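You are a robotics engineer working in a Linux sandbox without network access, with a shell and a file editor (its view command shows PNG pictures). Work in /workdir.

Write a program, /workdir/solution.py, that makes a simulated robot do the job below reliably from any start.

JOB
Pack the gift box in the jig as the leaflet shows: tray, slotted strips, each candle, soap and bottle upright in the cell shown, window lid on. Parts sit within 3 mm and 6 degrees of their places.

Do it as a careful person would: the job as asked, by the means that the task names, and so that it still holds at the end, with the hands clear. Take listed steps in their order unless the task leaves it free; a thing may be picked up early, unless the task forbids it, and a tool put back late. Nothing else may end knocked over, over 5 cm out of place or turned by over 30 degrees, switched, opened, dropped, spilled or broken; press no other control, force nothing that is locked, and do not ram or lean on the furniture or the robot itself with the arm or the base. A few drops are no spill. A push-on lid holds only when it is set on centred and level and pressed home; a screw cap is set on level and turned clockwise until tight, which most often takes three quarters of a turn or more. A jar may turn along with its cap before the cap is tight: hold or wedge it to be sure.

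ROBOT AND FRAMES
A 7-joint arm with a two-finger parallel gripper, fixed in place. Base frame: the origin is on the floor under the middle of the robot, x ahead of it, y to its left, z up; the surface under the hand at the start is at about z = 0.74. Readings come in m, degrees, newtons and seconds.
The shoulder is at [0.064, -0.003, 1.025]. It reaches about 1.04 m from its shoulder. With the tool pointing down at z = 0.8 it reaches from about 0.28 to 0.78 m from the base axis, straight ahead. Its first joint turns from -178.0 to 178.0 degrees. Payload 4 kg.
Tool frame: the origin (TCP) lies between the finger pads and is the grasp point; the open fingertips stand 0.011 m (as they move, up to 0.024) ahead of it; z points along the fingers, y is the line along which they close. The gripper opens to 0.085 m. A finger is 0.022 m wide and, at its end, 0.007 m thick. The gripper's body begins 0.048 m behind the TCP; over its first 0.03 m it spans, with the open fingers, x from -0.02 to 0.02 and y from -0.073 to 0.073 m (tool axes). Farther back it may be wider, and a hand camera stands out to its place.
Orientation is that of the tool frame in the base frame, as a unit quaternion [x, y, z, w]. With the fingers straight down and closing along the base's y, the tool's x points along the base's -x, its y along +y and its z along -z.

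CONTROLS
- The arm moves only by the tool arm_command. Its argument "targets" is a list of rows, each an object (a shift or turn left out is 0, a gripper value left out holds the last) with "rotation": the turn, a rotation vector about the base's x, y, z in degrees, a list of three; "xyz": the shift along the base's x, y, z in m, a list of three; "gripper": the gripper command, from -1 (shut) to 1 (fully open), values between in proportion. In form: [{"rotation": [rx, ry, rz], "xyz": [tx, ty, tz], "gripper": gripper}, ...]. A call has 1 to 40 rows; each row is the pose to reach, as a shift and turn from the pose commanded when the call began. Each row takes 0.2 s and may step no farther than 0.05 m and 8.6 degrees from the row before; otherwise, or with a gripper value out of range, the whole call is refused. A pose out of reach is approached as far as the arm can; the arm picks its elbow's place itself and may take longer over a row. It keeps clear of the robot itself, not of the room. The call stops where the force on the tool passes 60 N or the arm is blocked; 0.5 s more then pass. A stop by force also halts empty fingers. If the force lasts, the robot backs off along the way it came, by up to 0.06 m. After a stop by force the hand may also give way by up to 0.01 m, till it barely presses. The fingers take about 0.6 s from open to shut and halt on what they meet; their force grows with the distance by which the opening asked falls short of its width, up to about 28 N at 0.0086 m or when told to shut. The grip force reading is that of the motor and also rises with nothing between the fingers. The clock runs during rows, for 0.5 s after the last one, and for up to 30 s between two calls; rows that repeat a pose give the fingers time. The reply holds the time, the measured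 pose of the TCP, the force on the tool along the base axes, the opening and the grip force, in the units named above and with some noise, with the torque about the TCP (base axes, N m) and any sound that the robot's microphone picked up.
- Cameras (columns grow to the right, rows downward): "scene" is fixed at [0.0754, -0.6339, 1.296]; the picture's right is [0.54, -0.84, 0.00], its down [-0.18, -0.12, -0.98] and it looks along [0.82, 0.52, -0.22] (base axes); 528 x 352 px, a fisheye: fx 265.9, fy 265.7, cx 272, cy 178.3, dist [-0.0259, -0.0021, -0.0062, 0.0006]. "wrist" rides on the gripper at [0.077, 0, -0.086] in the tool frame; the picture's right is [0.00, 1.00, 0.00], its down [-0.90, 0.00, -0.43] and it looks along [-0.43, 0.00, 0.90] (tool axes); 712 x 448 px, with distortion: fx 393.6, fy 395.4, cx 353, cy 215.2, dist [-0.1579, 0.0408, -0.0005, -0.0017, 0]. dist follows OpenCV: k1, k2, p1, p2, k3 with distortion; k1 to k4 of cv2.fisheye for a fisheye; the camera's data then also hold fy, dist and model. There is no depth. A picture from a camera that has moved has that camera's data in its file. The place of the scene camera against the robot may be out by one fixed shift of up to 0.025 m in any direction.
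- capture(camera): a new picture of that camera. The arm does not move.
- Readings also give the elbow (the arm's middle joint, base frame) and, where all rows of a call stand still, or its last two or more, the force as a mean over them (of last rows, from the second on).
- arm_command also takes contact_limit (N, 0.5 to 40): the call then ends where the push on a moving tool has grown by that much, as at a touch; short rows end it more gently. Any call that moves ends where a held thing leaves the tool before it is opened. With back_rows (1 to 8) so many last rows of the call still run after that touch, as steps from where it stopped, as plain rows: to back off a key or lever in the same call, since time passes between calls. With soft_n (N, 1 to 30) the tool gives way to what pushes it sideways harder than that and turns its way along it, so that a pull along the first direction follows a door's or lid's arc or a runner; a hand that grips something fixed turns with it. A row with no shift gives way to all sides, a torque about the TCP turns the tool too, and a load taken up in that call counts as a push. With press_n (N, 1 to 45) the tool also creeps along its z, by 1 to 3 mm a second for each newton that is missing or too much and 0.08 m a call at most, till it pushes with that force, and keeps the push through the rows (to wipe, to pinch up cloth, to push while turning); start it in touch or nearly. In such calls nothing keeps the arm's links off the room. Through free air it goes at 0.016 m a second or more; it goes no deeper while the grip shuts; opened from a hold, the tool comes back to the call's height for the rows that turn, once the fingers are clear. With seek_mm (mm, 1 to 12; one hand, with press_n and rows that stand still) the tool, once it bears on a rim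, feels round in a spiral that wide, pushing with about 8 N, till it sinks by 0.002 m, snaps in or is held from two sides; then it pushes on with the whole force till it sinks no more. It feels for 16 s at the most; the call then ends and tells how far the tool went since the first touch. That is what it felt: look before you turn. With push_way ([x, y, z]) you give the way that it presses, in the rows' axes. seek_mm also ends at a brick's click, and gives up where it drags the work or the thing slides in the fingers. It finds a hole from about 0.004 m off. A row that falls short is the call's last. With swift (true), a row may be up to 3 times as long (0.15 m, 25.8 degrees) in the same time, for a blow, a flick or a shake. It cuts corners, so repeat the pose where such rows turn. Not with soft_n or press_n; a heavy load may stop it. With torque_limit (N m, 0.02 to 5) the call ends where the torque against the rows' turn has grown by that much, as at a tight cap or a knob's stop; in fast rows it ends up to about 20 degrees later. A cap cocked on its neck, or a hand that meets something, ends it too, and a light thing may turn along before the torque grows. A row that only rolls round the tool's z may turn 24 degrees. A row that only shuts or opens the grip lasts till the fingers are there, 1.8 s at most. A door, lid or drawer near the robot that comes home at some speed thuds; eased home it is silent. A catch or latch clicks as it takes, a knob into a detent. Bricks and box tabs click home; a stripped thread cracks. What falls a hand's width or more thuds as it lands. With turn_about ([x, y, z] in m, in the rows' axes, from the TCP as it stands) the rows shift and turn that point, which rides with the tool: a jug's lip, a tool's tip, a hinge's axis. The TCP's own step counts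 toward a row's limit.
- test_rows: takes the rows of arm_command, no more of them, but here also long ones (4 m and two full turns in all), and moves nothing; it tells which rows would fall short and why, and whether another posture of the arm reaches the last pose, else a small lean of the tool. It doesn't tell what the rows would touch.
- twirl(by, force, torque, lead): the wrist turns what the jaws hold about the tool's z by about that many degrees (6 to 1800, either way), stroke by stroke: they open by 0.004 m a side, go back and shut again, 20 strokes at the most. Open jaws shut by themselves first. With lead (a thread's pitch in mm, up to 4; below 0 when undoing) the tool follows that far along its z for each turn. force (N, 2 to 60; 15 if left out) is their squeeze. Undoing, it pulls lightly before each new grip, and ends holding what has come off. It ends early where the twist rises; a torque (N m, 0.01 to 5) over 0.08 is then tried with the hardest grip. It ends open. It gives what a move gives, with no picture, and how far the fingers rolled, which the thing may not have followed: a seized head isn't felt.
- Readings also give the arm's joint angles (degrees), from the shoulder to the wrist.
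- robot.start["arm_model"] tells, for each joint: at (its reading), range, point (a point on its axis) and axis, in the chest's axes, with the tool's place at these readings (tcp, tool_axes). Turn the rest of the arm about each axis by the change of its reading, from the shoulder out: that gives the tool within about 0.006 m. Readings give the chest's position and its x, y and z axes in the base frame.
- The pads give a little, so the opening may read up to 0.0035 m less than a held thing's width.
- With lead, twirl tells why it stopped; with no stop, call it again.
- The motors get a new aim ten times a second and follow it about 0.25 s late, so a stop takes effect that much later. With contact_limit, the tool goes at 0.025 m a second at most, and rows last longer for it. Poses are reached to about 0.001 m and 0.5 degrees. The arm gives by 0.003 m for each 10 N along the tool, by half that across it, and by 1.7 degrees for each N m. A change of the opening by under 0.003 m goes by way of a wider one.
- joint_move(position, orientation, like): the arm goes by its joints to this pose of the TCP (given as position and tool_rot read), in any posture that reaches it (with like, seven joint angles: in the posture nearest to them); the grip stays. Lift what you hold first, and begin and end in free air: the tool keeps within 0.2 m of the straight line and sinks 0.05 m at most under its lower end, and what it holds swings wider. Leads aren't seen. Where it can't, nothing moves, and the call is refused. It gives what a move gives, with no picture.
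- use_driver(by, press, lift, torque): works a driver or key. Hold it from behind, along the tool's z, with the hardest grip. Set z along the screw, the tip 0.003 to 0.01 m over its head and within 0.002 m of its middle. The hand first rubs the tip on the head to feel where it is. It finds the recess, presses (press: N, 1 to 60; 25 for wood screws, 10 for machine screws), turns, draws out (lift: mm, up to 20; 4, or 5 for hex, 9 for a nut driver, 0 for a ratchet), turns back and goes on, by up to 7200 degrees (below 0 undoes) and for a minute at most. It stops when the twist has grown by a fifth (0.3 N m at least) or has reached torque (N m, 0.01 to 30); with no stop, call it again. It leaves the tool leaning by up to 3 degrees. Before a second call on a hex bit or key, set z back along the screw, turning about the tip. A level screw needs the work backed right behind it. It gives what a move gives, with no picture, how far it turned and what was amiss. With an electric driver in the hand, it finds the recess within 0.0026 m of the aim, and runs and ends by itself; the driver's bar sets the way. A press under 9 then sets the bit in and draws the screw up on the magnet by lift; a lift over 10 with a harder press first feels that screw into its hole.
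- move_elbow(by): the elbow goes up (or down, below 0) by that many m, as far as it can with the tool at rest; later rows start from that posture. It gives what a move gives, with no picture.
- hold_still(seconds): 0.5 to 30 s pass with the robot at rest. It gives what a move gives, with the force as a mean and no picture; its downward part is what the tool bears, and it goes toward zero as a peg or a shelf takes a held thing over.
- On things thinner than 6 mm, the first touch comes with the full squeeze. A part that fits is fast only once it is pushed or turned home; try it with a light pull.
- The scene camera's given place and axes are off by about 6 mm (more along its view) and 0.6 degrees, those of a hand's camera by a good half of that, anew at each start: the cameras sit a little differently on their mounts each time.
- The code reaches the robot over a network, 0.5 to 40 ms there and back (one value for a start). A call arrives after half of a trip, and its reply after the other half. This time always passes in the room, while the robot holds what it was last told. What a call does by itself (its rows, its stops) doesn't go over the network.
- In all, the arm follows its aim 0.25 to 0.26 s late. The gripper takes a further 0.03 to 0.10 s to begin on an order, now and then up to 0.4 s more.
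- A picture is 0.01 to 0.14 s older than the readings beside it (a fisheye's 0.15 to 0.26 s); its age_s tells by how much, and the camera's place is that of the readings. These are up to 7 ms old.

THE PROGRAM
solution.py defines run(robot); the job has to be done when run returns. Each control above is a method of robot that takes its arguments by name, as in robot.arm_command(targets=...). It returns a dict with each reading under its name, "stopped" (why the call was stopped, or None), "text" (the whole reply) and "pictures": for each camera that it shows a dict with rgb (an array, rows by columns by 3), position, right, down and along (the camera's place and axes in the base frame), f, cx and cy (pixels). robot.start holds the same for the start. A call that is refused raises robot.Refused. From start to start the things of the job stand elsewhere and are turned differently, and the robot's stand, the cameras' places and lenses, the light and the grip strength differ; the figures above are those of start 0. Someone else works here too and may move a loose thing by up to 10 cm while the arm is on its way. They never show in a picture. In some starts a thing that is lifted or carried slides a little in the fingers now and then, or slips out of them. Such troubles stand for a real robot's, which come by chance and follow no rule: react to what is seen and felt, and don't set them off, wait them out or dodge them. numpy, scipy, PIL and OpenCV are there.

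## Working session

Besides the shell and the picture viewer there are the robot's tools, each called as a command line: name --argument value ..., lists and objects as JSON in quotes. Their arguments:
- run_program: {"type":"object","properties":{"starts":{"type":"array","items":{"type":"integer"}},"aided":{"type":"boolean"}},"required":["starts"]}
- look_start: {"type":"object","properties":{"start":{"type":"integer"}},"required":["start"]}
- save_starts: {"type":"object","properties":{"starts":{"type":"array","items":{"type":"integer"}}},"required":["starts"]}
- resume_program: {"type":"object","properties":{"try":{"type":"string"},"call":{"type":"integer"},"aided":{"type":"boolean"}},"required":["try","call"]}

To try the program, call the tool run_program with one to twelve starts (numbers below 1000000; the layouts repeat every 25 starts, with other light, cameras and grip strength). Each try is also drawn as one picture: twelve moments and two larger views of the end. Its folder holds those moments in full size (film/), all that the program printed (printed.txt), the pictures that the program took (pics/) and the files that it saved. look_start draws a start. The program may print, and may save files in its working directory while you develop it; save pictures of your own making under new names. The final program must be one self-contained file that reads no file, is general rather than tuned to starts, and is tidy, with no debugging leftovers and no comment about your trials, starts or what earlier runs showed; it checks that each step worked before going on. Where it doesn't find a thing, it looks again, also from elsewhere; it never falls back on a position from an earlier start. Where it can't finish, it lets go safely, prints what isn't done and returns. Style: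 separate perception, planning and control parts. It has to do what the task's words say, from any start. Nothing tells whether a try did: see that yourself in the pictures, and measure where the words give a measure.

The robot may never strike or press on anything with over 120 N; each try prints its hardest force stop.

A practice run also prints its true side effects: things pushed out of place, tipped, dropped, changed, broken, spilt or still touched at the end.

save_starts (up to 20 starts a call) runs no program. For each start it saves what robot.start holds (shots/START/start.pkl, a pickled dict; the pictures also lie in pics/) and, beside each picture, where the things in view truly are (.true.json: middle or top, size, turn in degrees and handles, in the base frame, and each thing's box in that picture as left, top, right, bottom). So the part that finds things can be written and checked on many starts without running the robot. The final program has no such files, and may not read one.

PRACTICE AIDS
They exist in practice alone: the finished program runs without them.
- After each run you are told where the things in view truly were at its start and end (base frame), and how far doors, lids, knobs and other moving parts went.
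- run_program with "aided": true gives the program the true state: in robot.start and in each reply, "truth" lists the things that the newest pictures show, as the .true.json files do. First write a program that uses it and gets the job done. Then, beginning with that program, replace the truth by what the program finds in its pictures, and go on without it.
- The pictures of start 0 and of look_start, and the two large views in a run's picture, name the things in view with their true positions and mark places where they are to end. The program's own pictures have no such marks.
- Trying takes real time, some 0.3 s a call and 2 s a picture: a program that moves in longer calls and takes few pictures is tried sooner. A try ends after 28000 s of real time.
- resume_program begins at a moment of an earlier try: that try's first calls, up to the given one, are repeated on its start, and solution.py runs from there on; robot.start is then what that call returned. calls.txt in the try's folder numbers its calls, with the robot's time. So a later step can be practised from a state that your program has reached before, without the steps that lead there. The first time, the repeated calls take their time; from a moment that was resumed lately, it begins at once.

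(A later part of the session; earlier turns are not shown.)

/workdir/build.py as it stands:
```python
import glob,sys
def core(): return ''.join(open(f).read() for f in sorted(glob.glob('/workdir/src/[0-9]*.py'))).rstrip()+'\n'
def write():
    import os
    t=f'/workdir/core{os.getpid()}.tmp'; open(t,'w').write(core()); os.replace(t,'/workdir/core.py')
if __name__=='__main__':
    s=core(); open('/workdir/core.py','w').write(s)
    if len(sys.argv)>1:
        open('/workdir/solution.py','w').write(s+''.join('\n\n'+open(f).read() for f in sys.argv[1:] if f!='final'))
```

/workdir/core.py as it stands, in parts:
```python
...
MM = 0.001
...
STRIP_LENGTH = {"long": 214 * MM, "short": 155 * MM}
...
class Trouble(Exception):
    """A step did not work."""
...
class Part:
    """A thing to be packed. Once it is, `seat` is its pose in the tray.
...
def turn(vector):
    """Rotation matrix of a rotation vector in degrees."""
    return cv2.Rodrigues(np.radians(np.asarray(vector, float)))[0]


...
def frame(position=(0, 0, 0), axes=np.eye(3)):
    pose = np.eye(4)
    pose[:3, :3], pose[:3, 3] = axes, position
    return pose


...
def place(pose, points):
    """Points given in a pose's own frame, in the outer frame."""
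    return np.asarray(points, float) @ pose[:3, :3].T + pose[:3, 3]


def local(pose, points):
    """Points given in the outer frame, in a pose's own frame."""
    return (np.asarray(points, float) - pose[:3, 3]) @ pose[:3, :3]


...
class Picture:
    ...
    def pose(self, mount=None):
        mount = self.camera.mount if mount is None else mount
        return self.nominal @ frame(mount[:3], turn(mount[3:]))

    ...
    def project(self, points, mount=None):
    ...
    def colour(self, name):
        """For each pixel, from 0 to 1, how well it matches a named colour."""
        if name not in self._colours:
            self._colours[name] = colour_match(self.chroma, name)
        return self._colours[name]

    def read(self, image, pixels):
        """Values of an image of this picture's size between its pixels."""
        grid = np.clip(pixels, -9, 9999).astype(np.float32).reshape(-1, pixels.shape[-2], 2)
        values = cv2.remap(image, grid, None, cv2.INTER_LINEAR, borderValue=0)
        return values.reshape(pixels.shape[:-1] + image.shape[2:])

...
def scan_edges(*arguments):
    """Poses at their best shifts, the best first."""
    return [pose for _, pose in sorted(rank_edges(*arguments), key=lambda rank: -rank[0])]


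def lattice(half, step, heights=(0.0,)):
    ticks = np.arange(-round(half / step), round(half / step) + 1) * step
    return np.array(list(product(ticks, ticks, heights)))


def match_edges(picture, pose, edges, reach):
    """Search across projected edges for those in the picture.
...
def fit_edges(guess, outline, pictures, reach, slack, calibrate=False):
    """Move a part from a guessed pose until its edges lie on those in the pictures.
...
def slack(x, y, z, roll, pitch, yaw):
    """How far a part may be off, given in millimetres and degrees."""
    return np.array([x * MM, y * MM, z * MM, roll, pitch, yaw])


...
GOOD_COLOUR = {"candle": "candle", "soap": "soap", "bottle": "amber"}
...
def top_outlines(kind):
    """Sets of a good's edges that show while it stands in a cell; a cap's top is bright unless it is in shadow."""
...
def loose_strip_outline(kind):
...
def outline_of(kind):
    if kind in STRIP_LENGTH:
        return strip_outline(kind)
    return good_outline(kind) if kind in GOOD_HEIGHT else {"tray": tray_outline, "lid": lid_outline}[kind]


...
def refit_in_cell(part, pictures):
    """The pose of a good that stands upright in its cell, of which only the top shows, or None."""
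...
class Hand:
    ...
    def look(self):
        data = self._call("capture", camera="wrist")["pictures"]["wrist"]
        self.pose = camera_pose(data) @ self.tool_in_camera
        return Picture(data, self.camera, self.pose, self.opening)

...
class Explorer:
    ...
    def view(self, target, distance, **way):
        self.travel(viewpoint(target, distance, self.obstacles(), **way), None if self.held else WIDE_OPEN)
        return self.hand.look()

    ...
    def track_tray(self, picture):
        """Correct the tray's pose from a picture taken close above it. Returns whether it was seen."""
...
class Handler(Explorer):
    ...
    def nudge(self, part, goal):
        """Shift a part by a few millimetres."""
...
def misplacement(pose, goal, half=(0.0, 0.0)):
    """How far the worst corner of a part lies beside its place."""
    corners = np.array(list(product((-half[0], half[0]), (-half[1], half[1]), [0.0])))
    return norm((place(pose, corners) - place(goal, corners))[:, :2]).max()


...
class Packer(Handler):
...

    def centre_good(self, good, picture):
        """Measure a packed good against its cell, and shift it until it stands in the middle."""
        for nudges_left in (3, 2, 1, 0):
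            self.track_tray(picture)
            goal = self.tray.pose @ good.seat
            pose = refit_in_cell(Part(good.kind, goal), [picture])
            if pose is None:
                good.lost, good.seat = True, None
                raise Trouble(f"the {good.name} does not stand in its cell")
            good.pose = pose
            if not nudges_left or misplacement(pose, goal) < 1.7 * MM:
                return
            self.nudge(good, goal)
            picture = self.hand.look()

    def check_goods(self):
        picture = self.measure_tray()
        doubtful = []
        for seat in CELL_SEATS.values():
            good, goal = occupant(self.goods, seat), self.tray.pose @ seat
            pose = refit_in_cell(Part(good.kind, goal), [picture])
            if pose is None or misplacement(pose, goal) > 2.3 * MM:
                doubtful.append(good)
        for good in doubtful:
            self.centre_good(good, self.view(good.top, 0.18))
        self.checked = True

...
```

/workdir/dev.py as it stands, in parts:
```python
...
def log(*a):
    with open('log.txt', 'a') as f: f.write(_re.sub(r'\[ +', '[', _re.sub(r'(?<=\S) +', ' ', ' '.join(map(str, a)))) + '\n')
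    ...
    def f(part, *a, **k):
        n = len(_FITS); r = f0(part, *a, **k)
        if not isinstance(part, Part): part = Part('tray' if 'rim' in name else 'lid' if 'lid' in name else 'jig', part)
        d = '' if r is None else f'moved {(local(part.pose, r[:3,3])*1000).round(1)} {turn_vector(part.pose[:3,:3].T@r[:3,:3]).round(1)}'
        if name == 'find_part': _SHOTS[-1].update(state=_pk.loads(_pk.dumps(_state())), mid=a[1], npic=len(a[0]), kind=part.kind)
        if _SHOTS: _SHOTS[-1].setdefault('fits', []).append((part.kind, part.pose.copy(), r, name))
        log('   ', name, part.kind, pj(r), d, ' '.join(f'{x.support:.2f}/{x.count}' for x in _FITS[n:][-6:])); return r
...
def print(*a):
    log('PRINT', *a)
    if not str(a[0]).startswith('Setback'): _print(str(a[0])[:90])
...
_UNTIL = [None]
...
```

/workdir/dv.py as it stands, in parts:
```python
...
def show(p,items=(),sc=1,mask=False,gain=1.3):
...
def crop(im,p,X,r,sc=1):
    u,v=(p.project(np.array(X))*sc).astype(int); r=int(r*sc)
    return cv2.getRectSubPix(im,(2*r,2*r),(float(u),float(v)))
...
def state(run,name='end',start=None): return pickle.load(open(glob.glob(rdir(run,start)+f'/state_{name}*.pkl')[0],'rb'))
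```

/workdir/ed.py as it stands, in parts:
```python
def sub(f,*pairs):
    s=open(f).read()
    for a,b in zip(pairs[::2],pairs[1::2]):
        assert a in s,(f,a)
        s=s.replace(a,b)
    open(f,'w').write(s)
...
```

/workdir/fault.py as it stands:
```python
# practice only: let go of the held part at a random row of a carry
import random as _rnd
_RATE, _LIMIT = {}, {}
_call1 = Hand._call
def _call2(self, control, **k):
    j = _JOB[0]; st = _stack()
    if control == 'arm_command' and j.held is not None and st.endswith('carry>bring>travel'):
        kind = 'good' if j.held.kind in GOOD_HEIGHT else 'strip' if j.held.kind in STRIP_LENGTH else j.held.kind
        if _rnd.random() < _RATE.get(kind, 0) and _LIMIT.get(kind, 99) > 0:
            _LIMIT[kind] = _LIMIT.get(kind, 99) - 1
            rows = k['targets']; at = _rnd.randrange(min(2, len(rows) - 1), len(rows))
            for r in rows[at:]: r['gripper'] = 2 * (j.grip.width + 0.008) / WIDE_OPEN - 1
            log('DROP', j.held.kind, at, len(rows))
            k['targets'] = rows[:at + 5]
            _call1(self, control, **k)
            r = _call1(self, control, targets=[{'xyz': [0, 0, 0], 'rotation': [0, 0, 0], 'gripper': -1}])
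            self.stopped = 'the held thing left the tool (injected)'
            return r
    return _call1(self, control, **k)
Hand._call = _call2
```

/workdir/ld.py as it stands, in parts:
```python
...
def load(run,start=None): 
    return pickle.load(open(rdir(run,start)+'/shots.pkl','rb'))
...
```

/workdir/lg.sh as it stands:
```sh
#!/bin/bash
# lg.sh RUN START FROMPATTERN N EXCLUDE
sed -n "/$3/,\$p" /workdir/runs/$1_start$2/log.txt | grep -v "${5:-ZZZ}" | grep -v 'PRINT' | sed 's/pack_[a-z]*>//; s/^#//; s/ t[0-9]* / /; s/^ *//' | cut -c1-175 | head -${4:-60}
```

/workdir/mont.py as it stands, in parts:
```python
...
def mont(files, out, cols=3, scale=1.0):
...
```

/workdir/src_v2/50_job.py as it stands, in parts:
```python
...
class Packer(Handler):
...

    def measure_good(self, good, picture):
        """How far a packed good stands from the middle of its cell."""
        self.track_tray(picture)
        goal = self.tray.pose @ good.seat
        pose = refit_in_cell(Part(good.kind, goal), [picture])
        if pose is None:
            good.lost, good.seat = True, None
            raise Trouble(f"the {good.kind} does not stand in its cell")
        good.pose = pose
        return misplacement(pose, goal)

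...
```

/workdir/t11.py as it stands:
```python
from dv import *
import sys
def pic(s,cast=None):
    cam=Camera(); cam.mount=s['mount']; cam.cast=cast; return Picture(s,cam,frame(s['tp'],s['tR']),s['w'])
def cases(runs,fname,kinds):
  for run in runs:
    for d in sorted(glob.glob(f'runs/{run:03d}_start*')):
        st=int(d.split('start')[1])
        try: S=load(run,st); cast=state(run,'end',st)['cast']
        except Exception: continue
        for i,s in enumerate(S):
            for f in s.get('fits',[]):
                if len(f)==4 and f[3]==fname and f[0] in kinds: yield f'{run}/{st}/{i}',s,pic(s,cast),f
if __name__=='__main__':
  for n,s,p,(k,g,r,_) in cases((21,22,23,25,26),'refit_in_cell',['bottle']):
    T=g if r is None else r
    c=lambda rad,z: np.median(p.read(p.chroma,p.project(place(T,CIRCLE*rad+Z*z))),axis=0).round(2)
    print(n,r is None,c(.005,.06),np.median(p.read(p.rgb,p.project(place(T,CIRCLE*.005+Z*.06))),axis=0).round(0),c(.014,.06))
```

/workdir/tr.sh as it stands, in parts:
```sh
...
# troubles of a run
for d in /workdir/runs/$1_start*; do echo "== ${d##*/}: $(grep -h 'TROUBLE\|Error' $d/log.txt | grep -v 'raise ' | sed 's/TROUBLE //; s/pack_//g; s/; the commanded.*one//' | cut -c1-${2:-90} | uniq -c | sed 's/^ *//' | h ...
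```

```bash
cd /workdir && cat > t20.py <<'E'
from t11 import *
def crops(run,start,idx,kinds,name,r=70,sc=2.5,cols=4):
    S=load(run,start); cast=state(run,'end',start)['cast']; ims=[]
    for i in idx:
        s=S[i]; p=pic(s,cast)
        for k,g,res,n in s.get('fits',[]):
            if k in kinds and n==name:
                T=g if res is None else res
                ims.append(lab(crop(show(p,[],sc),p,Part(k,T).top,r,sc),f'{i} {k} {res is not None}'))
                m=cv2.resize((p.colour(GOOD_COLOUR[k])*255).astype(np.uint8),None,fx=sc,fy=sc); ims.append(crop(cv2.cvtColor(m,8),p,Part(k,T).top,r,sc))
    mont(ims,'v/a.png',cols,1)
if __name__=='__main__': crops(30,0,[85,93,95],['candle'],'refit_in_cell' ,r=70,sc=2)
E
python3 - <<'E'
from t20 import *
S=load(30,0); cast=state(30,'end',0)['cast']; ims=[]
for i in (85,93,94):
    s=S[i]; p=pic(s,cast)
    k,g,res,n=[f for f in s['fits'] if f[0]=='candle'][0]
    ims.append(crop(show(p,[],2),p,Part(k,g).top,75,2))
    m=cv2.resize((p.colour('candle')*255).astype(np.uint8),None,fx=2,fy=2); ims.append(crop(cv2.cvtColor(m,8),p,Part(k,g).top,75,2))
    print(p.read(p.chroma,p.project(place(g,np.array([turn(Z*a)@X for a in range(0,360,45)])*.014+Z*.052))).round(2).tolist())
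mont(ims[::2]+ims[1::2],'v/a.png',3,1)
E
```

```text
[[-0.25, -0.41999998688697815], [-0.2199999988079071, -0.38999998569488525], [-0.2199999988079071, -0.38999998569488525], [-0.2199999988079071, -0.38999998569488525], [-0.23000000417232513, -0.4000000059604645], [-0.23999999463558197, -0.4000000059604645], [-0.25999999046325684, -0.4000000059604645], [-0.2800000011920929, -0.41999998688697815]]
[[-0.2800000011920929, -0.4300000071525574], [-0.27000001072883606, -0.4099999964237213], [-0.2800000011920929, -0.41999998688697815], [-0.25999999046325684, -0.3700000047683716], [-0.2800000011920929, -0.41999998688697815], [-0.25999999046325684, -0.4399999976158142], [-0.2800000011920929, -0.4099999964237213], [-0.2800000011920929, -0.4300000071525574]]
[[-0.30000001192092896, -0.46000000834465027], [-0.3199999928474426, -0.47999998927116394], [-0.4000000059604645, -0.6100000143051147], [-0.2199999988079071, -0.27000001072883606], [-0.11999999731779099, -0.10000000149011612], [-0.07999999821186066, -0.12999999523162842], [-0.18000000715255737, -0.14000000059604645], [-0.3199999928474426, -0.46000000834465027]]
```

View /workdir/v/a.png

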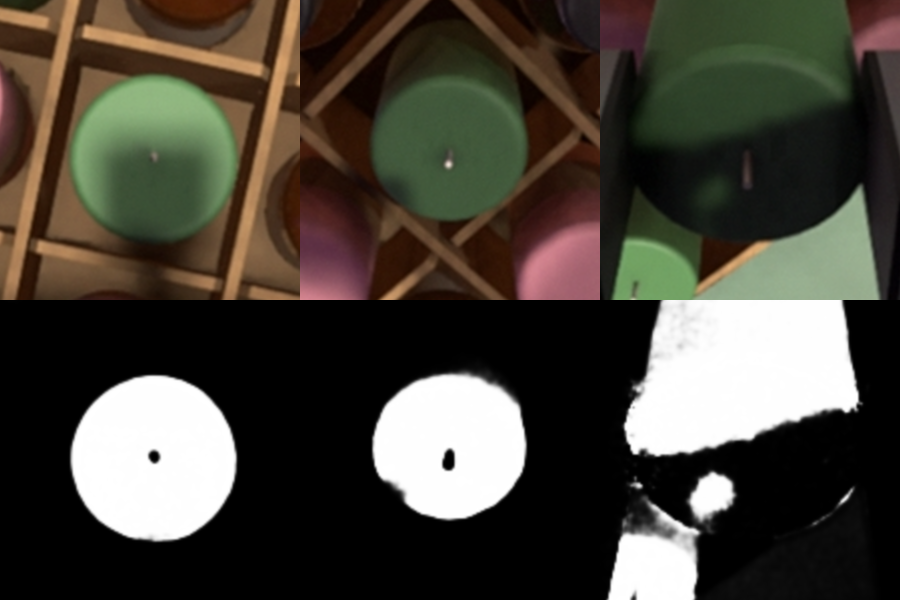

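```bash
cd /workdir && python3 - <<'E'
from t20 import *
S=load(30,0); cast=state(30,'end',0)['cast']
s=S[85]; p=pic(s,cast); k,g,res,n=[f for f in s['fits'] if f[0]=='candle'][0]
o=top_outlines(k)[0]; guess,=scan_edges([g],lattice(7.5*MM,1.5*MM),o,[p]); f=fit_edges(guess,o,[p],2*MM,slack(3,3,.3,.1,.1,.01)); print(f.support,local(g,f.pose[:3,3]),local(g,p.eye))
T=g@frame((.0003,0,0))
for a in range(0,360,60):
    r=np.arange(.016,.0215,.0004); pts=place(T,np.outer(r,turn(Z*a)@X)+Z*.0505); px=p.project(pts)
    print(a,p.read(p.rgb,px).mean(1).round().astype(int),p.read(p.colour('candle'),px).round(1))
own,px,nn,ok=match_edges(p,f.pose,o(local(f.pose,p.eye)),.002); print((((px-p.project(place(f.pose,own)))*nn).sum(1)).round(1),ok.astype(int))
E
```

```text
0.5 [ 0.0018 -0.0017 -0.    ] [ 0.0032 -0.0203  0.2274]
0 [91 93 94 96 95 90 84 76 66 51 32 23 25 24] [1.  1.  1.  1.  1.  1.  1.  0.8 0.4 0.  0.  0.  0.  0. ]
60 [108 100  90  78  60  42  27  26  26  28  29  30  31  32] [1.  1.  1.  0.9 0.3 0.  0.  0.  0.  0.  0.  0.  0.  0. ]
120 [95 85 77 68 54 37 31 29 29 29 28 29 32 30] [1.  0.9 0.5 0.  0.  0.  0.  0.  0.  0.  0.  0.  0.  0. ]
180 [109 103  94  83  74  68  69  65  46  28  20  20  20  19] [1.  1.  1.  1.  0.7 0.  0.  0.  0.  0.  0.  0.  0.  0. ]
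240 [74 76 78 80 81 78 72 65 58 57 64 71 73 73] [1.  1.  1.  1.  1.  1.  1.  1.  0.6 0.  0.  0.  0.  0. ]
300 [49 49 49 49 50 51 52 50 47 43 37 29 22 20] [1.  1.  1.  1.  1.  1.  1.  1.  1.  1.  0.7 0.2 0.  0. ]
[-1.7 -2.  -3.1 -3.1 -3.5 -1.  -1.5 -0.8 -3.4 -3.4 -2.9 -2.9 -2.6 -0.4 -0.2 -0.   0.4  0.7  1.4 -0.8 -0.4 -0.2 -0.1 -0.1 -0.1  0.2 -0.4 -0.6 -1.  -1.3 -1.7 -2.1] [1 1 1 1 1 1 1 1 1 1 1 1 1 1 1 1 1 1 1 1 1 1 1 1 1 1 1 1 1 1 1 1]
```

```bash
cd /workdir && ./lg.sh 030 3 'CHECKPOINT s04' 52 'seek>travel\|PIC' | cut -c1-165; python3 - <<'E'
import re
for s in (0,3,4,5):
    t=open(f'/workdir/runs/030_start{s}/log.txt').read()
    print(s,'nudges',len(re.findall(r'nudge>take>grip',t)),'tray nudges',len(re.findall(r'centre_tray>nudge>take>grip',t)),'lower press',len(re.findall(r'lower_onto>press',t)),'push press',len(re.findall(r'push_home>press',t)),re.findall(r'CHECKPOINT end.*',t))
E
```

```text
CHECKPOINT s04 29 real 83
30 measure_jig>travel n10 e[-0.1 0.1 1. ] 0.7 p[18.5 -68.5 170.8] F[1. 0.3 0.4] M[0.03 -0.02 0.01] w85.3 
refit_jig jig [-0.2 -0. 0. ] yaw -0.02 lean [-0.01 0.01] moved [-0.2 -0. 0. ] [-0. 0. -0.] 1.00/107
32 fetch>travel n13 e[-0.6 -0.4 -0.3] 0.5 p[424.6 72.2 114. ] F[-0.2 -0.9 -0.8] M[-0. 0.02 -0.04] w21.9 
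refit tray [360.1 134.2 -8.2] yaw 18.67 lean [0.1 0.34] moved [-0. 0.1 -0.9] [-0.1 0.5 0. ] 0.97/96 0.93/105 0.91/193 0.91/193
TAKE tray [360.1 134.2 -8.2] yaw 18.67 lean [0.1 0.34] tilt 0 w3/22 lift0 slant0
34 fetch>take n3 e[-1.2 -0.5 0.3] 0.2 p[424.3 72.5 65.4] F[-0.1 -0.2 -0.2] M[-0. -0.05 0.01] w21.9 
35 fetch>take>feel n6 e[-0.8 -0.2 1.5] 0.2 p[424.7 72.5 36.2] F[-0.4 0.4 0.1] M[0.04 -0.02 -0. ] w21.9 
36 fetch>take>grip n1 e[0. 0.1 -0.1] 0.0 p[424.8 72.4 36.3] F[0.6 0.8 0.2] M[-0. -0.08 0.01] w2.8 
37 carry>bring>travel n17 e[309.3 -149.9 2.3] 15.7 p[350.5 70.6 117.6] F[-2.1 -3.7 0.1] M[-0.35 0.22 -0.04] w0.0 STOP row 8: the held thing left the tool; the comman
TROUBLE a move ended early (stopped in row 8: the held thing left the tool; the commanded pose is now the measured one) | carry>bring>travel
find_part tray [367.8 121.4 -8. ] yaw -161.77 lean [0.31 -0.18] moved [37.9 -26.3 -40.5] [1.4 -0.3 -178.9] 0.79/288 0.92/449 0.86/735 0.86/735
find_part tray [367.7 121.2 -8.2] yaw -161.71 lean [0.36 0.03] moved [37.8 -26.5 -40.7] [1.1 -0.2 -178.9] 0.89/727 0.89/725 0.12/16 0.16/19 0.08/23 0.09/23
50 measure_jig>travel n14 e[2.5 1.7 -0.2] 0.3 p[-60.3 -33.6 172.8] F[-0.2 -0.4 -0.3] M[0.01 0.01 0.01] w85.2 
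refit_jig jig [-0.1 -0.4 -0. ] yaw 0.07 lean [0. -0.] moved [-0.1 -0.4 -0. ] [0. -0. 0.1] 0.96/107
52 fetch>travel n15 e[3.7 1.6 -0.4] 0.4 p[436.7 58.2 113.1] F[-0.4 -0.3 -0.3] M[-0.03 0. -0.01] w21.5 
refit tray [368.4 121.2 -8.1] yaw 18.25 lean [0.16 0.54] moved [0.4 -0.1 0.1] [-0. 0.5 0. ] 0.97/99 0.95/105 0.94/200 0.95/201
TAKE tray [368.4 121.2 -8.1] yaw 18.25 lean [0.16 0.54] tilt 1 w3/22 lift0 slant1
54 fetch>take n3 e[3.5 1.5 -0.5] 0.5 p[437.4 58.4 65.9] F[0.2 -1. -0.3] M[-0.01 0.06 0.01] w21.5 
55 fetch>take>feel n6 e[3.9 1.9 -0.5] 0.6 p[437.9 58.4 37.9] F[-0.4 0.6 -0.1] M[-0.03 -0.04 -0.04] w21.5 
56 fetch>take>settle n1 e[-0. -0.5 -0.5] 0.5 p[434.3 59.3 38. ] F[-0. 0.4 -0.6] M[-0. 0.04 0.01] w21.5 
57 fetch>take>grip n1 e[-0.1 -0.2 0. ] 0.0 p[434.1 59.4 38. ] F[-0. -0.1 -0.6] M[-0.02 -0. -0.03] w2.8 
58 carry>bring>travel n17 e[1. 1. 1.2] 0.4 p[43.7 -80.3 120.7] F[-0.9 -0.4 0.1] M[-0.03 0.03 0. ] w2.8 
refit_held tray [0.5 -0.1 74. ] yaw -0.21 lean [0.13 0.45] moved [-0.2 -0.1 -0. ] [0.1 0.2 -0.1] 0.73/41 0.73/41 0.98/52 0.96/52 0.45/23
60 lower_onto n3 e[0.6 0.5 -0.3] 0.6 p[43.6 -79.4 64.3] F[0.3 -1. 0.4] M[-0.04 0.01 0. ] w2.8 
61 lower_onto>settle n1 e[-0.5 -0.1 0.5] 0.3 p[42.5 -79. 63.6] F[0.6 0.1 0.1] M[-0.03 0.01 -0.01] w2.8 
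62 lower_onto>feel n3 e[-0.1 0.2 0.4] 0.3 p[42.9 -79.2 50.6] F[-0.2 0.3 0.9] M[-0.06 0.07 0.03] w2.8 
63 lower_onto>feel n2 e[-0.1 -0. -6.6] 0.4 p[42.8 -79. 45.8] F[-0.4 -0.6 -0.3] M[-0.01 0.11 -0.02] w2.8 STOP row 2: touch 
64 release>grip n1 e[0. 0. 0.] 0.0 p[42.8 -79. 45.8] F[-0.3 -0.1 -0.2] M[0.01 0.04 0.02] w15.7 
65 release n4 e[1.1 1. -0.3] 0.0 p[44. -79.9 121.1] F[-0.8 0.3 0.4] M[-0.01 -0.01 -0.02] w15.7 
66 measure_tray>measure_jig>travel n5 e[-0.5 -0.8 0.2] 0.3 p[-71.6 -3.2 171.4] F[-0.4 0.6 0.9] M[0.02 0.04 0.03] w84.8 
refit_jig jig [-0.1 -0.2 0. ] yaw -0.06 lean [-0. 0.] moved [-0.1 -0.2 0. ] [-0. 0. -0.1] 0.86/79
refit tray [-1. 0.7 -0. ] yaw 0.23 lean [0.31 0.13] moved [-1. 0.7 -0. ] [0.3 0.1 0.2] 0.18/15 0.99/160 0.70/171 0.70/171
CHECKPOINT s05 67 real 166
68 fetch>travel n22 e[-0.2 -0.5 -0.1] 0.3 p[-326.8 -31.5 113.9] F[0.9 0.7 0.4] M[0.01 -0. -0.01] w14.5 
69 fetch>travel n3 e[0. 0.5 0. ] 0.2 p[-354.4 -40.8 107.8] F[1. -0.7 -0.6] M[0.05 0.02 -0.01] w14.5 
refit long [-316.3 -43.6 -10.4] yaw 177.87 lean [-0.64 -0.11] moved [0.9 0.4 0.1] [0.2 0. -0. ] 0.81/101
TAKE long [-316.3 -43.6 -10.4] yaw 177.87 lean [-0.64 -0.11] tilt 1 w3/14 lift0 slant1
71 fetch>take n3 e[-0.7 -0.1 0.3] 0.2 p[-354.7 -41.5 60.6] F[-0. -1.1 -0.3] M[0. 0.03 -0.02] w14.5 
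72 fetch>take>feel n6 e[-1. -0.3 -0.1] 0.2 p[-354.3 -42. 33. ] F[0.7 0.3 0.2] M[-0.03 0.02 -0. ] w14.5 
73 fetch>take>grip n1 e[0.1 0.2 -0.3] 0.1 p[-354.4 -41.8 33.3] F[0.2 0.7 -0.2] M[-0.01 0.02 0.01] w2.9 
74 carry>bring>travel n14 e[0.2 0.6 0.7] 0.4 p[-39.3 27.7 121.8] F[0.1 0.3 -0.3] M[-0.04 0.02 -0.03] w2.9 
refit_held long [-2.1 28.4 78.2] yaw -179.89 lean [-0.26 -0.14] moved [0.6 -0.3 -0. ] [0. -0. 0.] 0.88/49 0.90/52 0.95/35
refit_rim tray [-1.5 1.5 -0. ] yaw 0.28 lean [0. -0.03] moved [-0.4 0.8 -0. ] [0. -0. 0.] 0.96/109 0.96/109
76 slot_in n2 e[1. 0. 0.2] 0.5 p[-44.4 27.5 94.1] F[-0.5 -0. -0.4] M[0.02 -0.03 0.01] w2.9 
77 slot_in>settle n1 e[0.9 0.2 0.3] 0.3 p[-44.5 27.6 94. ] F[-0.3 0.6 -0.5] M[-0.02 0.04 -0.01] w2.9 
78 slot_in>settle n1 e[-1.1 -0.3 -1. ] 0.2 p[-42.7 27.2 95.4] F[0.7 -0.9 -0.6] M[0.01 -0.01 -0.02] w2.9 
79 slot_in>settle n1 e[0.5 -0.4 0.6] 0.4 p[-43.7 27. 94. ] F[-1.3 0.5 0. ] M[0.01 0.02 -0.01] w2.9 
80 slot_in>feel n2 e[0.2 0.4 0.3] 0.4 p[-42.1 27.9 80.2] F[-0.6 -0.1 -1. ] M[0. -0.04 0.01] w2.9 
81 slot_in>press n10 e[2.8 1.3 -0.5] 0.5 p[-44.8 28.7 80.7] F[-2.5 -0.7 -0.2] M[0.04 -0.07 0. ] w3.3 
82 slot_in>press n7 e[1. -1. 0.1] 0.3 p[-41.8 27.8 73.5] F[-3.5 0.4 -1.4] M[-0.01 0.01 0.06] w2.5 
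83 slot_in n1 e[1.4 0.1 0.1] 0.2 p[-41.6 27.8 73.4] F[0.5 -1.1 0.1] M[0.03 0.04 0.03] w2.5 
0 nudges 2 tray nudges 0 lower press 4 push press 0 ['CHECKPOINT end 462 real 1099']
3 nudges 3 tray nudges 0 lower press 0 push press 4 ['CHECKPOINT end 401 real 982']
4 nudges 3 tray nudges 0 lower press 0 push press 0 ['CHECKPOINT end 379 real 908']
5 nudges 1 tray nudges 0 lower press 6 push press 0 ['CHECKPOINT end 357 real 862']
```

```bash
cd /workdir && cat ed.py && python3 - <<'E'
from ed import *
sub(J,'''        for nudges_left in (3, 2, 1, 0):
            self.track_tray(picture)
            goal = self.tray.pose @ good.seat
            pose = refit_in_cell(Part(good.kind, goal), [picture])
            if pose is None:
                good.lost, good.seat = True, None
                raise Trouble(f"the {good.name} does not stand in its cell")
            good.pose = pose
            if not nudges_left or misplacement(pose, goal) < 1.7 * MM:
                return
            self.nudge(good, goal)
            picture = self.hand.look()
''','''        for nudges_left in (3, 2, 1, 0):
            if not (self.measure_good(good, picture) or self.measure_good(good, self.view(good.top, 0.2, spin=60, pitch=0))):
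                good.lost, good.seat = True, None
                raise Trouble(f"the {good.name} does not stand in its cell")
            goal = self.tray.pose @ good.seat
            if not nudges_left or misplacement(good.pose, goal) < 1.7 * MM:
                return
            self.nudge(good, goal)
            picture = self.hand.look()
''')
sub(J,'''    def centre_good(self, good, picture):''','''    def measure_good(self, good, picture):
        """Correct the pose of a packed good from a picture. Returns whether it was seen standing in its cell."""
        self.track_tray(picture)
        pose = refit_in_cell(Part(good.kind, self.tray.pose @ good.seat), [picture])
        good.pose = good.pose if pose is None else pose
        return pose is not None

    def centre_good(self, good, picture):''')
sub(J,"self.centre_good(good, self.view(good.top, 0.18))","self.centre_good(good, self.view(good.top, 0.18, pitch=0))")
E
cat > cfg.py <<'E'
_RATE.update(tray=0.7, strip=0.45); _LIMIT.update(tray=1, strip=2); _UNTIL[0] = 11
E
python3 build.py dev.py fault.py cfg.py
```

```text
def sub(f,*pairs):
    s=open(f).read()
    for a,b in zip(pairs[::2],pairs[1::2]):
        assert a in s,(f,a)
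        s=s.replace(a,b)
    open(f,'w').write(s)
def between(f,a,b,new):
    s=open(f).read(); i=s.index(a); j=len(s) if b is None else s.index(b,i+1); open(f,'w').write(s[:i]+new+s[j:])
H,P,T,G,K,L,C,J=['/workdir/src/'+n for n in ('00_head.py','10_picture.py','20_things.py','25_goods.py','27_parts.py','30_planning.py','40_control.py','50_job.py')]
```

run_program --starts '[6,7,8,9,10,11,12,13]' --aided true

```text
start 6: the program ran to its end; ended at 1066 s after 615 calls; force stops 0; side effects: none; picture: runs/031_start6/film.png
truly, at the start (base frame, m): kraft tray middle [0.605, 0.269, 0.766], turned -45.0 degrees; long strip middle [0.046, 0.593, 0.762], turned -44.0 degrees; long strip middle [0.069, 0.617, 0.762], turned -44.0 degrees; short strip middle [-0.022, 0.522, 0.762], turned -44.0 degrees; short strip middle [0.001, 0.546, 0.762], turned -44.0 degrees; short strip middle [0.023, 0.569, 0.762], turned -44.0 degrees; green candle middle [0.653, 0.015, 0.766], turned -80.0 degrees; oil bottle middle [0.28, 0.197, 0.77], turned -135.0 degrees; pink soap middle [0.38, 0.136, 0.773], turned -53.0 degrees; green candle middle [0.496, -0.019, 0.772], turned -127.0 degrees; oil bottle middle [0.183, 0.316, 0.77], turned -127.0 degrees; pink soap middle [0.466, 0.346, 0.771], turned 131.0 degrees; green candle middle [0.537, 0.074, 0.772], turned -139.0 degrees; oil bottle middle [0.593, -0.046, 0.77], turned 90.0 degrees; pink soap middle [0.472, 0.508, 0.767], turned 171.0 degrees; green candle middle [0.414, 0.058, 0.772], turned -3.0 degrees
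truly, at the end (base frame, m): kraft tray middle [0.45, 0.378, 0.811], turned -44.0 degrees; long strip middle [0.046, 0.593, 0.762], turned -44.0 degrees; long strip middle [0.069, 0.617, 0.762], turned -44.0 degrees; short strip middle [-0.022, 0.522, 0.762], turned -44.0 degrees; short strip middle [0.001, 0.546, 0.762], turned -44.0 degrees; short strip middle [0.023, 0.569, 0.762], turned -44.0 degrees; green candle middle [0.653, 0.015, 0.766], turned -80.0 degrees; oil bottle middle [0.28, 0.197, 0.77], turned -135.0 degrees; pink soap middle [0.38, 0.136, 0.773], turned -53.0 degrees; green candle middle [0.496, -0.019, 0.772], turned -127.0 degrees; oil bottle middle [0.183, 0.316, 0.77], turned -127.0 degrees; green candle middle [0.537, 0.074, 0.772], turned -139.0 degrees; oil bottle middle [0.593, -0.046, 0.77], turned 90.0 degrees; green candle middle [0.414, 0.058, 0.772], turned -3.0 degrees; oil bottle middle [0.497, 0.197, 0.776], turned 93.0 degrees; pink soap middle [0.671, 0.113, 0.77], turned -45.0 degrees
Stopped. Not done: putting the tray into the jig; setting in strip 1; setting in strip 2;

start 7: the program ran to its end; ended at 590 s after 415 calls; force stops 0; side effects: none; picture: runs/031_start7/film.png
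truly, at the start (base frame, m): kraft tray middle [0.668, -0.087, 0.766], turned -90.0 degrees; long strip middle [0.502, 0.558, 0.762], turned -90.0 degrees; long strip middle [0.535, 0.558, 0.762], turned -90.0 degrees; short strip middle [0.403, 0.558, 0.762], turned -90.0 degrees; short strip middle [0.436, 0.558, 0.762], turned -90.0 degrees; short strip middle [0.469, 0.558, 0.762], turned -90.0 degrees; green candle middle [0.54, -0.051, 0.772], turned -19.0 degrees; oil bottle middle [0.425, -0.056, 0.776], turned -2.0 degrees; pink soap middle [0.404, 0.015, 0.773], turned 80.0 degrees; green candle middle [0.632, -0.24, 0.769], turned 95.0 degrees; oil bottle middle [0.47, 0.018, 0.776], turned -90.0 degrees; pink soap middle [0.531, 0.034, 0.773], turned -140.0 degrees; green candle middle [0.412, 0.097, 0.766], turned -22.0 degrees; oil bottle middle [0.464, -0.298, 0.77], turned -173.0 degrees; pink soap middle [0.416, 0.276, 0.767], turned 147.0 degrees; green candle middle [0.529, -0.183, 0.772], turned 109.0 degrees
truly, at the end (base frame, m): kraft tray middle [0.58, 0.237, 0.774], turned -90.0 degrees; long strip middle [0.553, 0.237, 0.784], turned -90.0 degrees; long strip middle [0.606, 0.237, 0.776], turned -90.0 degrees; short strip middle [0.401, 0.558, 0.762], turned -90.0 degrees; short strip middle [0.518, 0.473, 0.753], turned 68.0 degrees; short strip middle [0.579, 0.29, 0.785], turned 180.0 degrees; green candle middle [0.54, -0.051, 0.772], turned -19.0 degrees; oil bottle middle [0.425, -0.056, 0.776], turned -2.0 degrees; pink soap middle [0.404, 0.015, 0.773], turned 80.0 degrees; green candle middle [0.632, -0.24, 0.769], turned 95.0 degrees; oil bottle middle [0.47, 0.018, 0.776], turned -90.0 degrees; pink soap middle [0.531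, 0.034, 0.773], turned -140.0 degrees; green candle middle [0.412, 0.097, 0.766], turned -22.0 degrees; oil bottle middle [0.464, -0.298, 0.77], turned -173.0 degrees; pink soap middle [0.416, 0.276, 0.767], turned 147.0 degrees; green candle middle [0.529, -0.183, 0.772], turned 109.0 degrees
Stopped. Not done: setting in strip 4; setting in strip 5; centring the tray; filling row

start 8: the program ran to its end; ended at 972 s after 581 calls; force stops 0; side effects: none; picture: runs/031_start8/film.png
truly, at the start (base frame, m): kraft tray middle [0.598, 0.348, 0.766], turned -44.0 degrees; long strip middle [0.034, 0.68, 0.762], turned -42.0 degrees; long strip middle [0.056, 0.704, 0.762], turned -42.0 degrees; short strip middle [-0.033, 0.607, 0.762], turned -42.0 degrees; short strip middle [-0.011, 0.631, 0.762], turned -42.0 degrees; short strip middle [0.011, 0.655, 0.762], turned -42.0 degrees; green candle middle [0.307, 0.203, 0.769], turned -176.0 degrees; oil bottle middle [0.362, 0.281, 0.776], turned 145.0 degrees; pink soap middle [0.379, 0.172, 0.773], turned -145.0 degrees; green candle middle [0.518, 0.235, 0.772], turned -117.0 degrees; oil bottle middle [0.162, 0.436, 0.77], turned 15.0 degrees; pink soap middle [0.493, 0.552, 0.767], turned -167.0 degrees; green candle middle [0.597, 0.049, 0.766], turned -35.0 degrees; oil bottle middle [0.685, 0.16, 0.77], turned -145.0 degrees; pink soap middle [0.428, 0.322, 0.773], turned -44.0 degrees; green candle middle [0.624, 0.125, 0.766], turned 125.0 degrees
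truly, at the end (base frame, m): kraft tray middle [0.457, 0.452, 0.796], turned -44.0 degrees; long strip middle [0.034, 0.68, 0.762], turned -42.0 degrees; long strip middle [0.056, 0.704, 0.762], turned -42.0 degrees; short strip middle [-0.033, 0.607, 0.762], turned -42.0 degrees; short strip middle [-0.011, 0.631, 0.762], turned -42.0 degrees; short strip middle [0.011, 0.655, 0.762], turned -42.0 degrees; green candle middle [0.307, 0.203, 0.769], turned -176.0 degrees; oil bottle middle [0.362, 0.281, 0.776], turned 145.0 degrees; pink soap middle [0.379, 0.172, 0.773], turned -145.0 degrees; green candle middle [0.419, 0.239, 0.772], turned -110.0 degrees; oil bottle middle [0.162, 0.436, 0.77], turned 15.0 degrees; green candle middle [0.597, 0.049, 0.766], turned -35.0 degrees; oil bottle middle [0.685, 0.16, 0.77], turned -145.0 degrees; pink soap middle [0.428, 0.322, 0.773], turned -44.0 degrees; green candle middle [0.624, 0.125, 0.766], turned 125.0 degrees; oil bottle middle [0.265, 0.314, 0.77], turned -58.0 degrees
Stopped. Not done: putting the tray into the jig; setting in strip 1; setting in strip 2;

start 9: the program ran to its end; ended at 974 s after 566 calls; force stops 0; side effects: none; picture: runs/031_start9/film.png
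truly, at the start (base frame, m): kraft tray middle [0.64, 0.305, 0.766], turned -45.0 degrees; long strip middle [0.065, 0.639, 0.762], turned -47.0 degrees; long strip middle [0.089, 0.661, 0.762], turned -47.0 degrees; short strip middle [-0.007, 0.571, 0.762], turned -47.0 degrees; short strip middle [0.017, 0.593, 0.762], turned -47.0 degrees; short strip middle [0.041, 0.616, 0.762], turned -47.0 degrees; green candle middle [0.219, 0.328, 0.766], turned -129.0 degrees; oil bottle middle [0.518, 0.221, 0.776], turned 60.0 degrees; pink soap middle [0.317, 0.192, 0.77], turned -113.0 degrees; green candle middle [0.787, 0.167, 0.766], turned -156.0 degrees; oil bottle middle [0.468, 0.049, 0.774], turned 55.0 degrees; pink soap middle [0.583, -0.008, 0.767], turned 132.0 degrees; green candle middle [0.506, 0.132, 0.772], turned 31.0 degrees; oil bottle middle [0.652, 0.032, 0.77], turned 163.0 degrees; pink soap middle [0.424, 0.257, 0.773], turned 96.0 degrees; green candle middle [0.575, 0.148, 0.772], turned 60.0 degrees
truly, at the end (base frame, m): kraft tray middle [0.42, 0.451, 0.797], turned -44.0 degrees; long strip middle [0.065, 0.639, 0.762], turned -47.0 degrees; long strip middle [0.089, 0.661, 0.762], turned -47.0 degrees; short strip middle [-0.007, 0.571, 0.762], turned -47.0 degrees; short strip middle [0.017, 0.593, 0.762], turned -47.0 degrees; short strip middle [0.041, 0.616, 0.762], turned -47.0 degrees; green candle middle [0.219, 0.328, 0.766], turned -129.0 degrees; oil bottle middle [0.518, 0.221, 0.776], turned 60.0 degrees; pink soap middle [0.317, 0.192, 0.77], turned -113.0 degrees; green candle middle [0.787, 0.167, 0.766], turned -156.0 degrees; oil bottle middle [0.468, 0.049, 0.774], turned 55.0 degrees; pink soap middle [0.583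, -0.008, 0.767], turned 132.0 degrees; green candle middle [0.506, 0.132, 0.772], turned 31.0 degrees; oil bottle middle [0.652, 0.032, 0.77], turned 163.0 degrees; pink soap middle [0.424, 0.257, 0.773], turned 96.0 degrees; green candle middle [0.575, 0.148, 0.772], turned 60.0 degrees
Stopped. Not done: putting the tray into the jig; setting in strip 1; setting in strip 2;

start 10: the program ran to its end; ended at 623 s after 342 calls; force stops 0; side effects: none; picture: runs/031_start10/film.png
truly, at the start (base frame, m): kraft tray middle [0.669, 0.281, 0.766], turned -45.0 degrees; long strip middle [0.128, 0.611, 0.762], turned -41.0 degrees; long strip middle [0.149, 0.635, 0.762], turned -41.0 degrees; short strip middle [0.062, 0.536, 0.762], turned -41.0 degrees; short strip middle [0.084, 0.561, 0.762], turned -41.0 degrees; short strip middle [0.106, 0.586, 0.762], turned -41.0 degrees; green candle middle [0.547, 0.123, 0.772], turned 125.0 degrees; oil bottle middle [0.273, 0.298, 0.77], turned 125.0 degrees; pink soap middle [0.76, 0.107, 0.767], turned -45.0 degrees; green candle middle [0.56, 0.022, 0.772], turned -45.0 degrees; oil bottle middle [0.428, 0.078, 0.77], turned 50.0 degrees; pink soap middle [0.464, 0.211, 0.773], turned 61.0 degrees; green candle middle [0.481, 0.03, 0.769], turned 52.0 degrees; oil bottle middle [0.561, 0.203, 0.776], turned -176.0 degrees; pink soap middle [0.474, 0.576, 0.767], turned 154.0 degrees; green candle middle [0.69, 0.011, 0.766], turned -48.0 degrees
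truly, at the end (base frame, m): kraft tray middle [0.382, 0.437, 0.774], turned -45.0 degrees; long strip middle [0.363, 0.419, 0.776], turned -45.0 degrees; long strip middle [0.4, 0.456, 0.776], turned -45.0 degrees; short strip middle [0.49, 0.327, 0.753], turned 36.0 degrees; short strip middle [0.446, 0.377, 0.795], turned 45.0 degrees; short strip middle [0.344, 0.475, 0.776], turned 45.0 degrees; green candle middle [0.547, 0.123, 0.772], turned 125.0 degrees; oil bottle middle [0.273, 0.298, 0.77], turned 125.0 degrees; green candle middle [0.56, 0.022, 0.772], turned -45.0 degrees; oil bottle middle [0.428, 0.078, 0.77], turned 50.0 degrees; pink soap middle [0.464, 0.211, 0.773], turned 61.0 degrees; green candle middle [0.481, 0.03, 0.769], turned 52.0 degrees; oil bottle middle [0.561, 0.203, 0.776], turned -176.0 degrees; pink soap middle [0.474, 0.576, 0.767], turned 154.0 degrees; green candle middle [0.69, 0.011, 0.766], turned -48.0 degrees; oil bottle middle [0.828, 0.128, 0.77], turned 122.0 degrees
Stopped. Not done: setting in strip 4; setting in strip 5; centring the tray; filling row

start 11: the program ran to its end; ended at 385 s after 246 calls; force stops 0; side effects: none; picture: runs/031_start11/film.png
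truly, at the start (base frame, m): kraft tray middle [0.692, -0.156, 0.766], turned 77.0 degrees; long strip middle [0.502, 0.558, 0.762], turned -90.0 degrees; long strip middle [0.535, 0.558, 0.762], turned -90.0 degrees; short strip middle [0.403, 0.558, 0.762], turned -90.0 degrees; short strip middle [0.436, 0.558, 0.762], turned -90.0 degrees; short strip middle [0.469, 0.558, 0.762], turned -90.0 degrees; green candle middle [0.364, 0.006, 0.769], turned 165.0 degrees; oil bottle middle [0.537, 0.026, 0.776], turned -154.0 degrees; pink soap middle [0.532, -0.122, 0.773], turned -90.0 degrees; green candle middle [0.468, -0.06, 0.772], turned -161.0 degrees; oil bottle middle [0.387, 0.141, 0.77], turned -162.0 degrees; pink soap middle [0.694, 0.051, 0.773], turned -146.0 degrees; green candle middle [0.381, -0.13, 0.772], turned -78.0 degrees; oil bottle middle [0.391, -0.261, 0.77], turned -99.0 degrees; pink soap middle [0.42, 0.264, 0.767], turned 122.0 degrees; green candle middle [0.456, 0.002, 0.772], turned 10.0 degrees
truly, at the end (base frame, m): kraft tray middle [0.58, 0.236, 0.774], turned 90.0 degrees; long strip middle [0.554, 0.235, 0.776], turned -90.0 degrees; long strip middle [0.607, 0.235, 0.776], turned -90.0 degrees; short strip middle [0.581, 0.182, 0.776], turned 179.0 degrees; short strip middle [0.581, 0.235, 0.776], turned 180.0 degrees; short strip middle [0.581, 0.288, 0.776], turned 180.0 degrees; green candle middle [0.364, 0.006, 0.769], turned 165.0 degrees; oil bottle middle [0.537, 0.026, 0.776], turned -154.0 degrees; green candle middle [0.468, -0.06, 0.772], turned -161.0 degrees; oil bottle middle [0.387, 0.141, 0.77], turned -162.0 degrees; pink soap middle [0.694, 0.051, 0.773], turned -146.0 degrees; green candle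 middle [0.381, -0.13, 0.772], turned -78.0 degrees; oil bottle middle [0.391, -0.261, 0.77], turned -99.0 degrees; pink soap middle [0.42, 0.264, 0.767], turned 122.0 degrees; green candle middle [0.456, 0.002, 0.772], turned 10.0 degrees; window lid middle [0.66, 0.513, 0.787], turned 89.0 degrees

start 12: the program ran to its end; ended at 357 s after 236 calls; force stops 0; side effects: none; picture: runs/031_start12/film.png
truly, at the start (base frame, m): kraft tray middle [0.666, 0.422, 0.766], turned -43.0 degrees; long strip middle [0.1, 0.744, 0.762], turned -47.0 degrees; long strip middle [0.124, 0.766, 0.762], turned -47.0 degrees; short strip middle [0.028, 0.677, 0.762], turned -47.0 degrees; short strip middle [0.052, 0.699, 0.762], turned -47.0 degrees; short strip middle [0.076, 0.722, 0.762], turned -47.0 degrees; green candle middle [0.388, 0.321, 0.772], turned 130.0 degrees; oil bottle middle [0.655, 0.14, 0.77], turned 99.0 degrees; pink soap middle [0.584, 0.312, 0.773], turned 146.0 degrees; green candle middle [0.617, 0.088, 0.766], turned 43.0 degrees; oil bottle middle [0.233, 0.459, 0.77], turned 167.0 degrees; pink soap middle [0.705, 0.194, 0.767], turned 175.0 degrees; green candle middle [0.512, 0.209, 0.772], turned -43.0 degrees; oil bottle middle [0.303, 0.405, 0.77], turned 73.0 degrees; pink soap middle [0.462, 0.377, 0.773], turned 116.0 degrees; green candle middle [0.54, 0.273, 0.772], turned 25.0 degrees
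truly, at the end (base frame, m): kraft tray middle [0.382, 0.58, 0.774], turned -45.0 degrees; long strip middle [0.363, 0.561, 0.776], turned -45.0 degrees; long strip middle [0.401, 0.599, 0.776], turned 135.0 degrees; short strip middle [0.42, 0.543, 0.776], turned -135.0 degrees; short strip middle [0.382, 0.58, 0.776], turned -135.0 degrees; short strip middle [0.345, 0.618, 0.776], turned -135.0 degrees; green candle middle [0.388, 0.321, 0.772], turned 130.0 degrees; pink soap middle [0.584, 0.312, 0.773], turned 146.0 degrees; oil bottle middle [0.233, 0.459, 0.77], turned 167.0 degrees; pink soap middle [0.705, 0.194, 0.767], turned 175.0 degrees; green candle middle [0.512, 0.209, 0.772], turned -43.0 degrees; oil bottle middle [0.303, 0.405, 0.77], turned 73.0 degrees; pink soap middle [0.462, 0.377, 0.773], turned 116.0 degrees; green candle middle [0.54, 0.273, 0.772], turned 25.0 degrees; pink soap middle [0.648, 0.251, 0.773], turned -43.0 degrees; window lid middle [0.212, 0.848, 0.787], turned -47.0 degrees

start 13: the program ran to its end; ended at 341 s after 227 calls; force stops 0; side effects: none; picture: runs/031_start13/film.png
truly, at the start (base frame, m): kraft tray middle [0.675, 0.34, 0.766], turned -45.0 degrees; long strip middle [0.098, 0.695, 0.762], turned -45.0 degrees; long strip middle [0.122, 0.718, 0.762], turned -45.0 degrees; short strip middle [0.028, 0.625, 0.762], turned -45.0 degrees; short strip middle [0.052, 0.648, 0.762], turned -45.0 degrees; short strip middle [0.075, 0.672, 0.762], turned -45.0 degrees; green candle middle [0.263, 0.379, 0.766], turned -33.0 degrees; oil bottle middle [0.526, 0.218, 0.776], turned -38.0 degrees; pink soap middle [0.429, 0.221, 0.773], turned -153.0 degrees; green candle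 middle [0.526, 0.065, 0.77], turned 144.0 degrees; oil bottle middle [0.47, 0.11, 0.773], turned 143.0 degrees; pink soap middle [0.578, 0.26, 0.773], turned -20.0 degrees; green candle middle [0.708, 0.07, 0.766], turned -124.0 degrees; oil bottle middle [0.622, 0.023, 0.77], turned 57.0 degrees; pink soap middle [0.575, 0.146, 0.773], turned -58.0 degrees; green candle middle [0.33, 0.335, 0.766], turned 35.0 degrees
truly, at the end (base frame, m): kraft tray middle [0.383, 0.509, 0.774], turned -45.0 degrees; long strip middle [0.364, 0.491, 0.776], turned 135.0 degrees; long strip middle [0.402, 0.529, 0.776], turned -45.0 degrees; short strip middle [0.42, 0.473, 0.776], turned -135.0 degrees; short strip middle [0.384, 0.51, 0.776], turned -135.0 degrees; short strip middle [0.346, 0.547, 0.776], turned -135.0 degrees; green candle middle [0.263, 0.379, 0.766], turned -33.0 degrees; oil bottle middle [0.526, 0.218, 0.776], turned -38.0 degrees; pink soap middle [0.429, 0.221, 0.773], turned -153.0 degrees; green candle middle [0.526, 0.065, 0.77], turned 144.0 degrees; oil bottle middle [0.47, 0.11, 0.773], turned 143.0 degrees; pink soap middle [0.578, 0.26, 0.773], turned -20.0 degrees; green candle middle [0.708, 0.07, 0.766], turned -124.0 degrees; oil bottle middle [0.622, 0.023, 0.77], turned 57.0 degrees; pink soap middle [0.575, 0.146, 0.773], turned -58.0 degrees; green candle middle [0.33, 0.335, 0.766], turned 35.0 degrees
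```

```bash
cd /workdir && for s in 6 7 8 9 10 11 12 13; do echo "== $s: $(grep -h 'TROUBLE\|Error\|^DROP' runs/031_start$s/log.txt | grep -v 'injected' | sed 's/TROUBLE //; s/pack_//g; s/; the commanded.*one//' | cut -c1-95 | uniq -c | sed 's/^ *//' | head -9 | tr '\n' '|')"; done
```

```text
== 6: 1 DROP tray 9 14|8 the tray was not found | recover>seek|
== 7: 1 DROP tray 2 14|1 a move ended early (stopped in row 7: the held thing left the tool) | strip>carry>bring>travel|1 DROP short 16 18|1 there is no free path | strip>fetch>travel|1 DROP short 9 18|5 the strip did not go down | strip>slot_in>push_home|1 a move ended early (stopped in row 14: the held thing left the tool) | strip>carry>bring>travel|
== 8: 1 DROP tray 9 14|8 the tray was not found | recover>seek|
== 9: 1 DROP tray 11 14|8 the tray was not found | recover>seek|
== 10: 1 DROP short 11 17|1 DROP short 13 18|2 the fingers missed the short strip | strip>fetch>take|6 the fingers met something on their way to the short strip | strip>fetch>take|
== 11: 1 DROP short 11 18|1 the fingers missed the short strip | strip>fetch>take|1 DROP short 16 18|
== 12: 1 DROP tray 6 14|1 DROP long 12 14|1 DROP long 5 8|
== 13: 1 DROP long 8 14|1 the strip's first end missed its place | strip>slot_in|1 DROP long 13 14|
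```

```bash
cd /workdir && cat > t21.py <<'E'
"t21.py RUN start:nth ... : first picture of the nth find_part"
from t11 import *
run=int(sys.argv[1]); ims=[]
for a in sys.argv[2:]:
    st,n,*off=map(int,a.split(':')); S=load(run,st); cast=state(run,'end',st)['cast']
    I=[i for i,s in enumerate(S) if 'kind' in s]; i=I[n]; s=S[i]; f=[f for f in s['fits'] if f[3]=='find_part'][0]
    p=pic(S[i-(off[0] if off else 1)],cast); k=f[0]
    it=[] if f[2] is None else [(f[2],loose_strip_outline(k) if k in STRIP_LENGTH else outline_of(k))]
    ims.append(lab(show(p,it),f'{st}:{n} pic{i} {k} {f[2] is not None}'))
mont(ims,'v/a.png',2,0.8)
E
python3 t21.py 31 6:0 8:0 9:0 7:0
```

```text
(no output)
```

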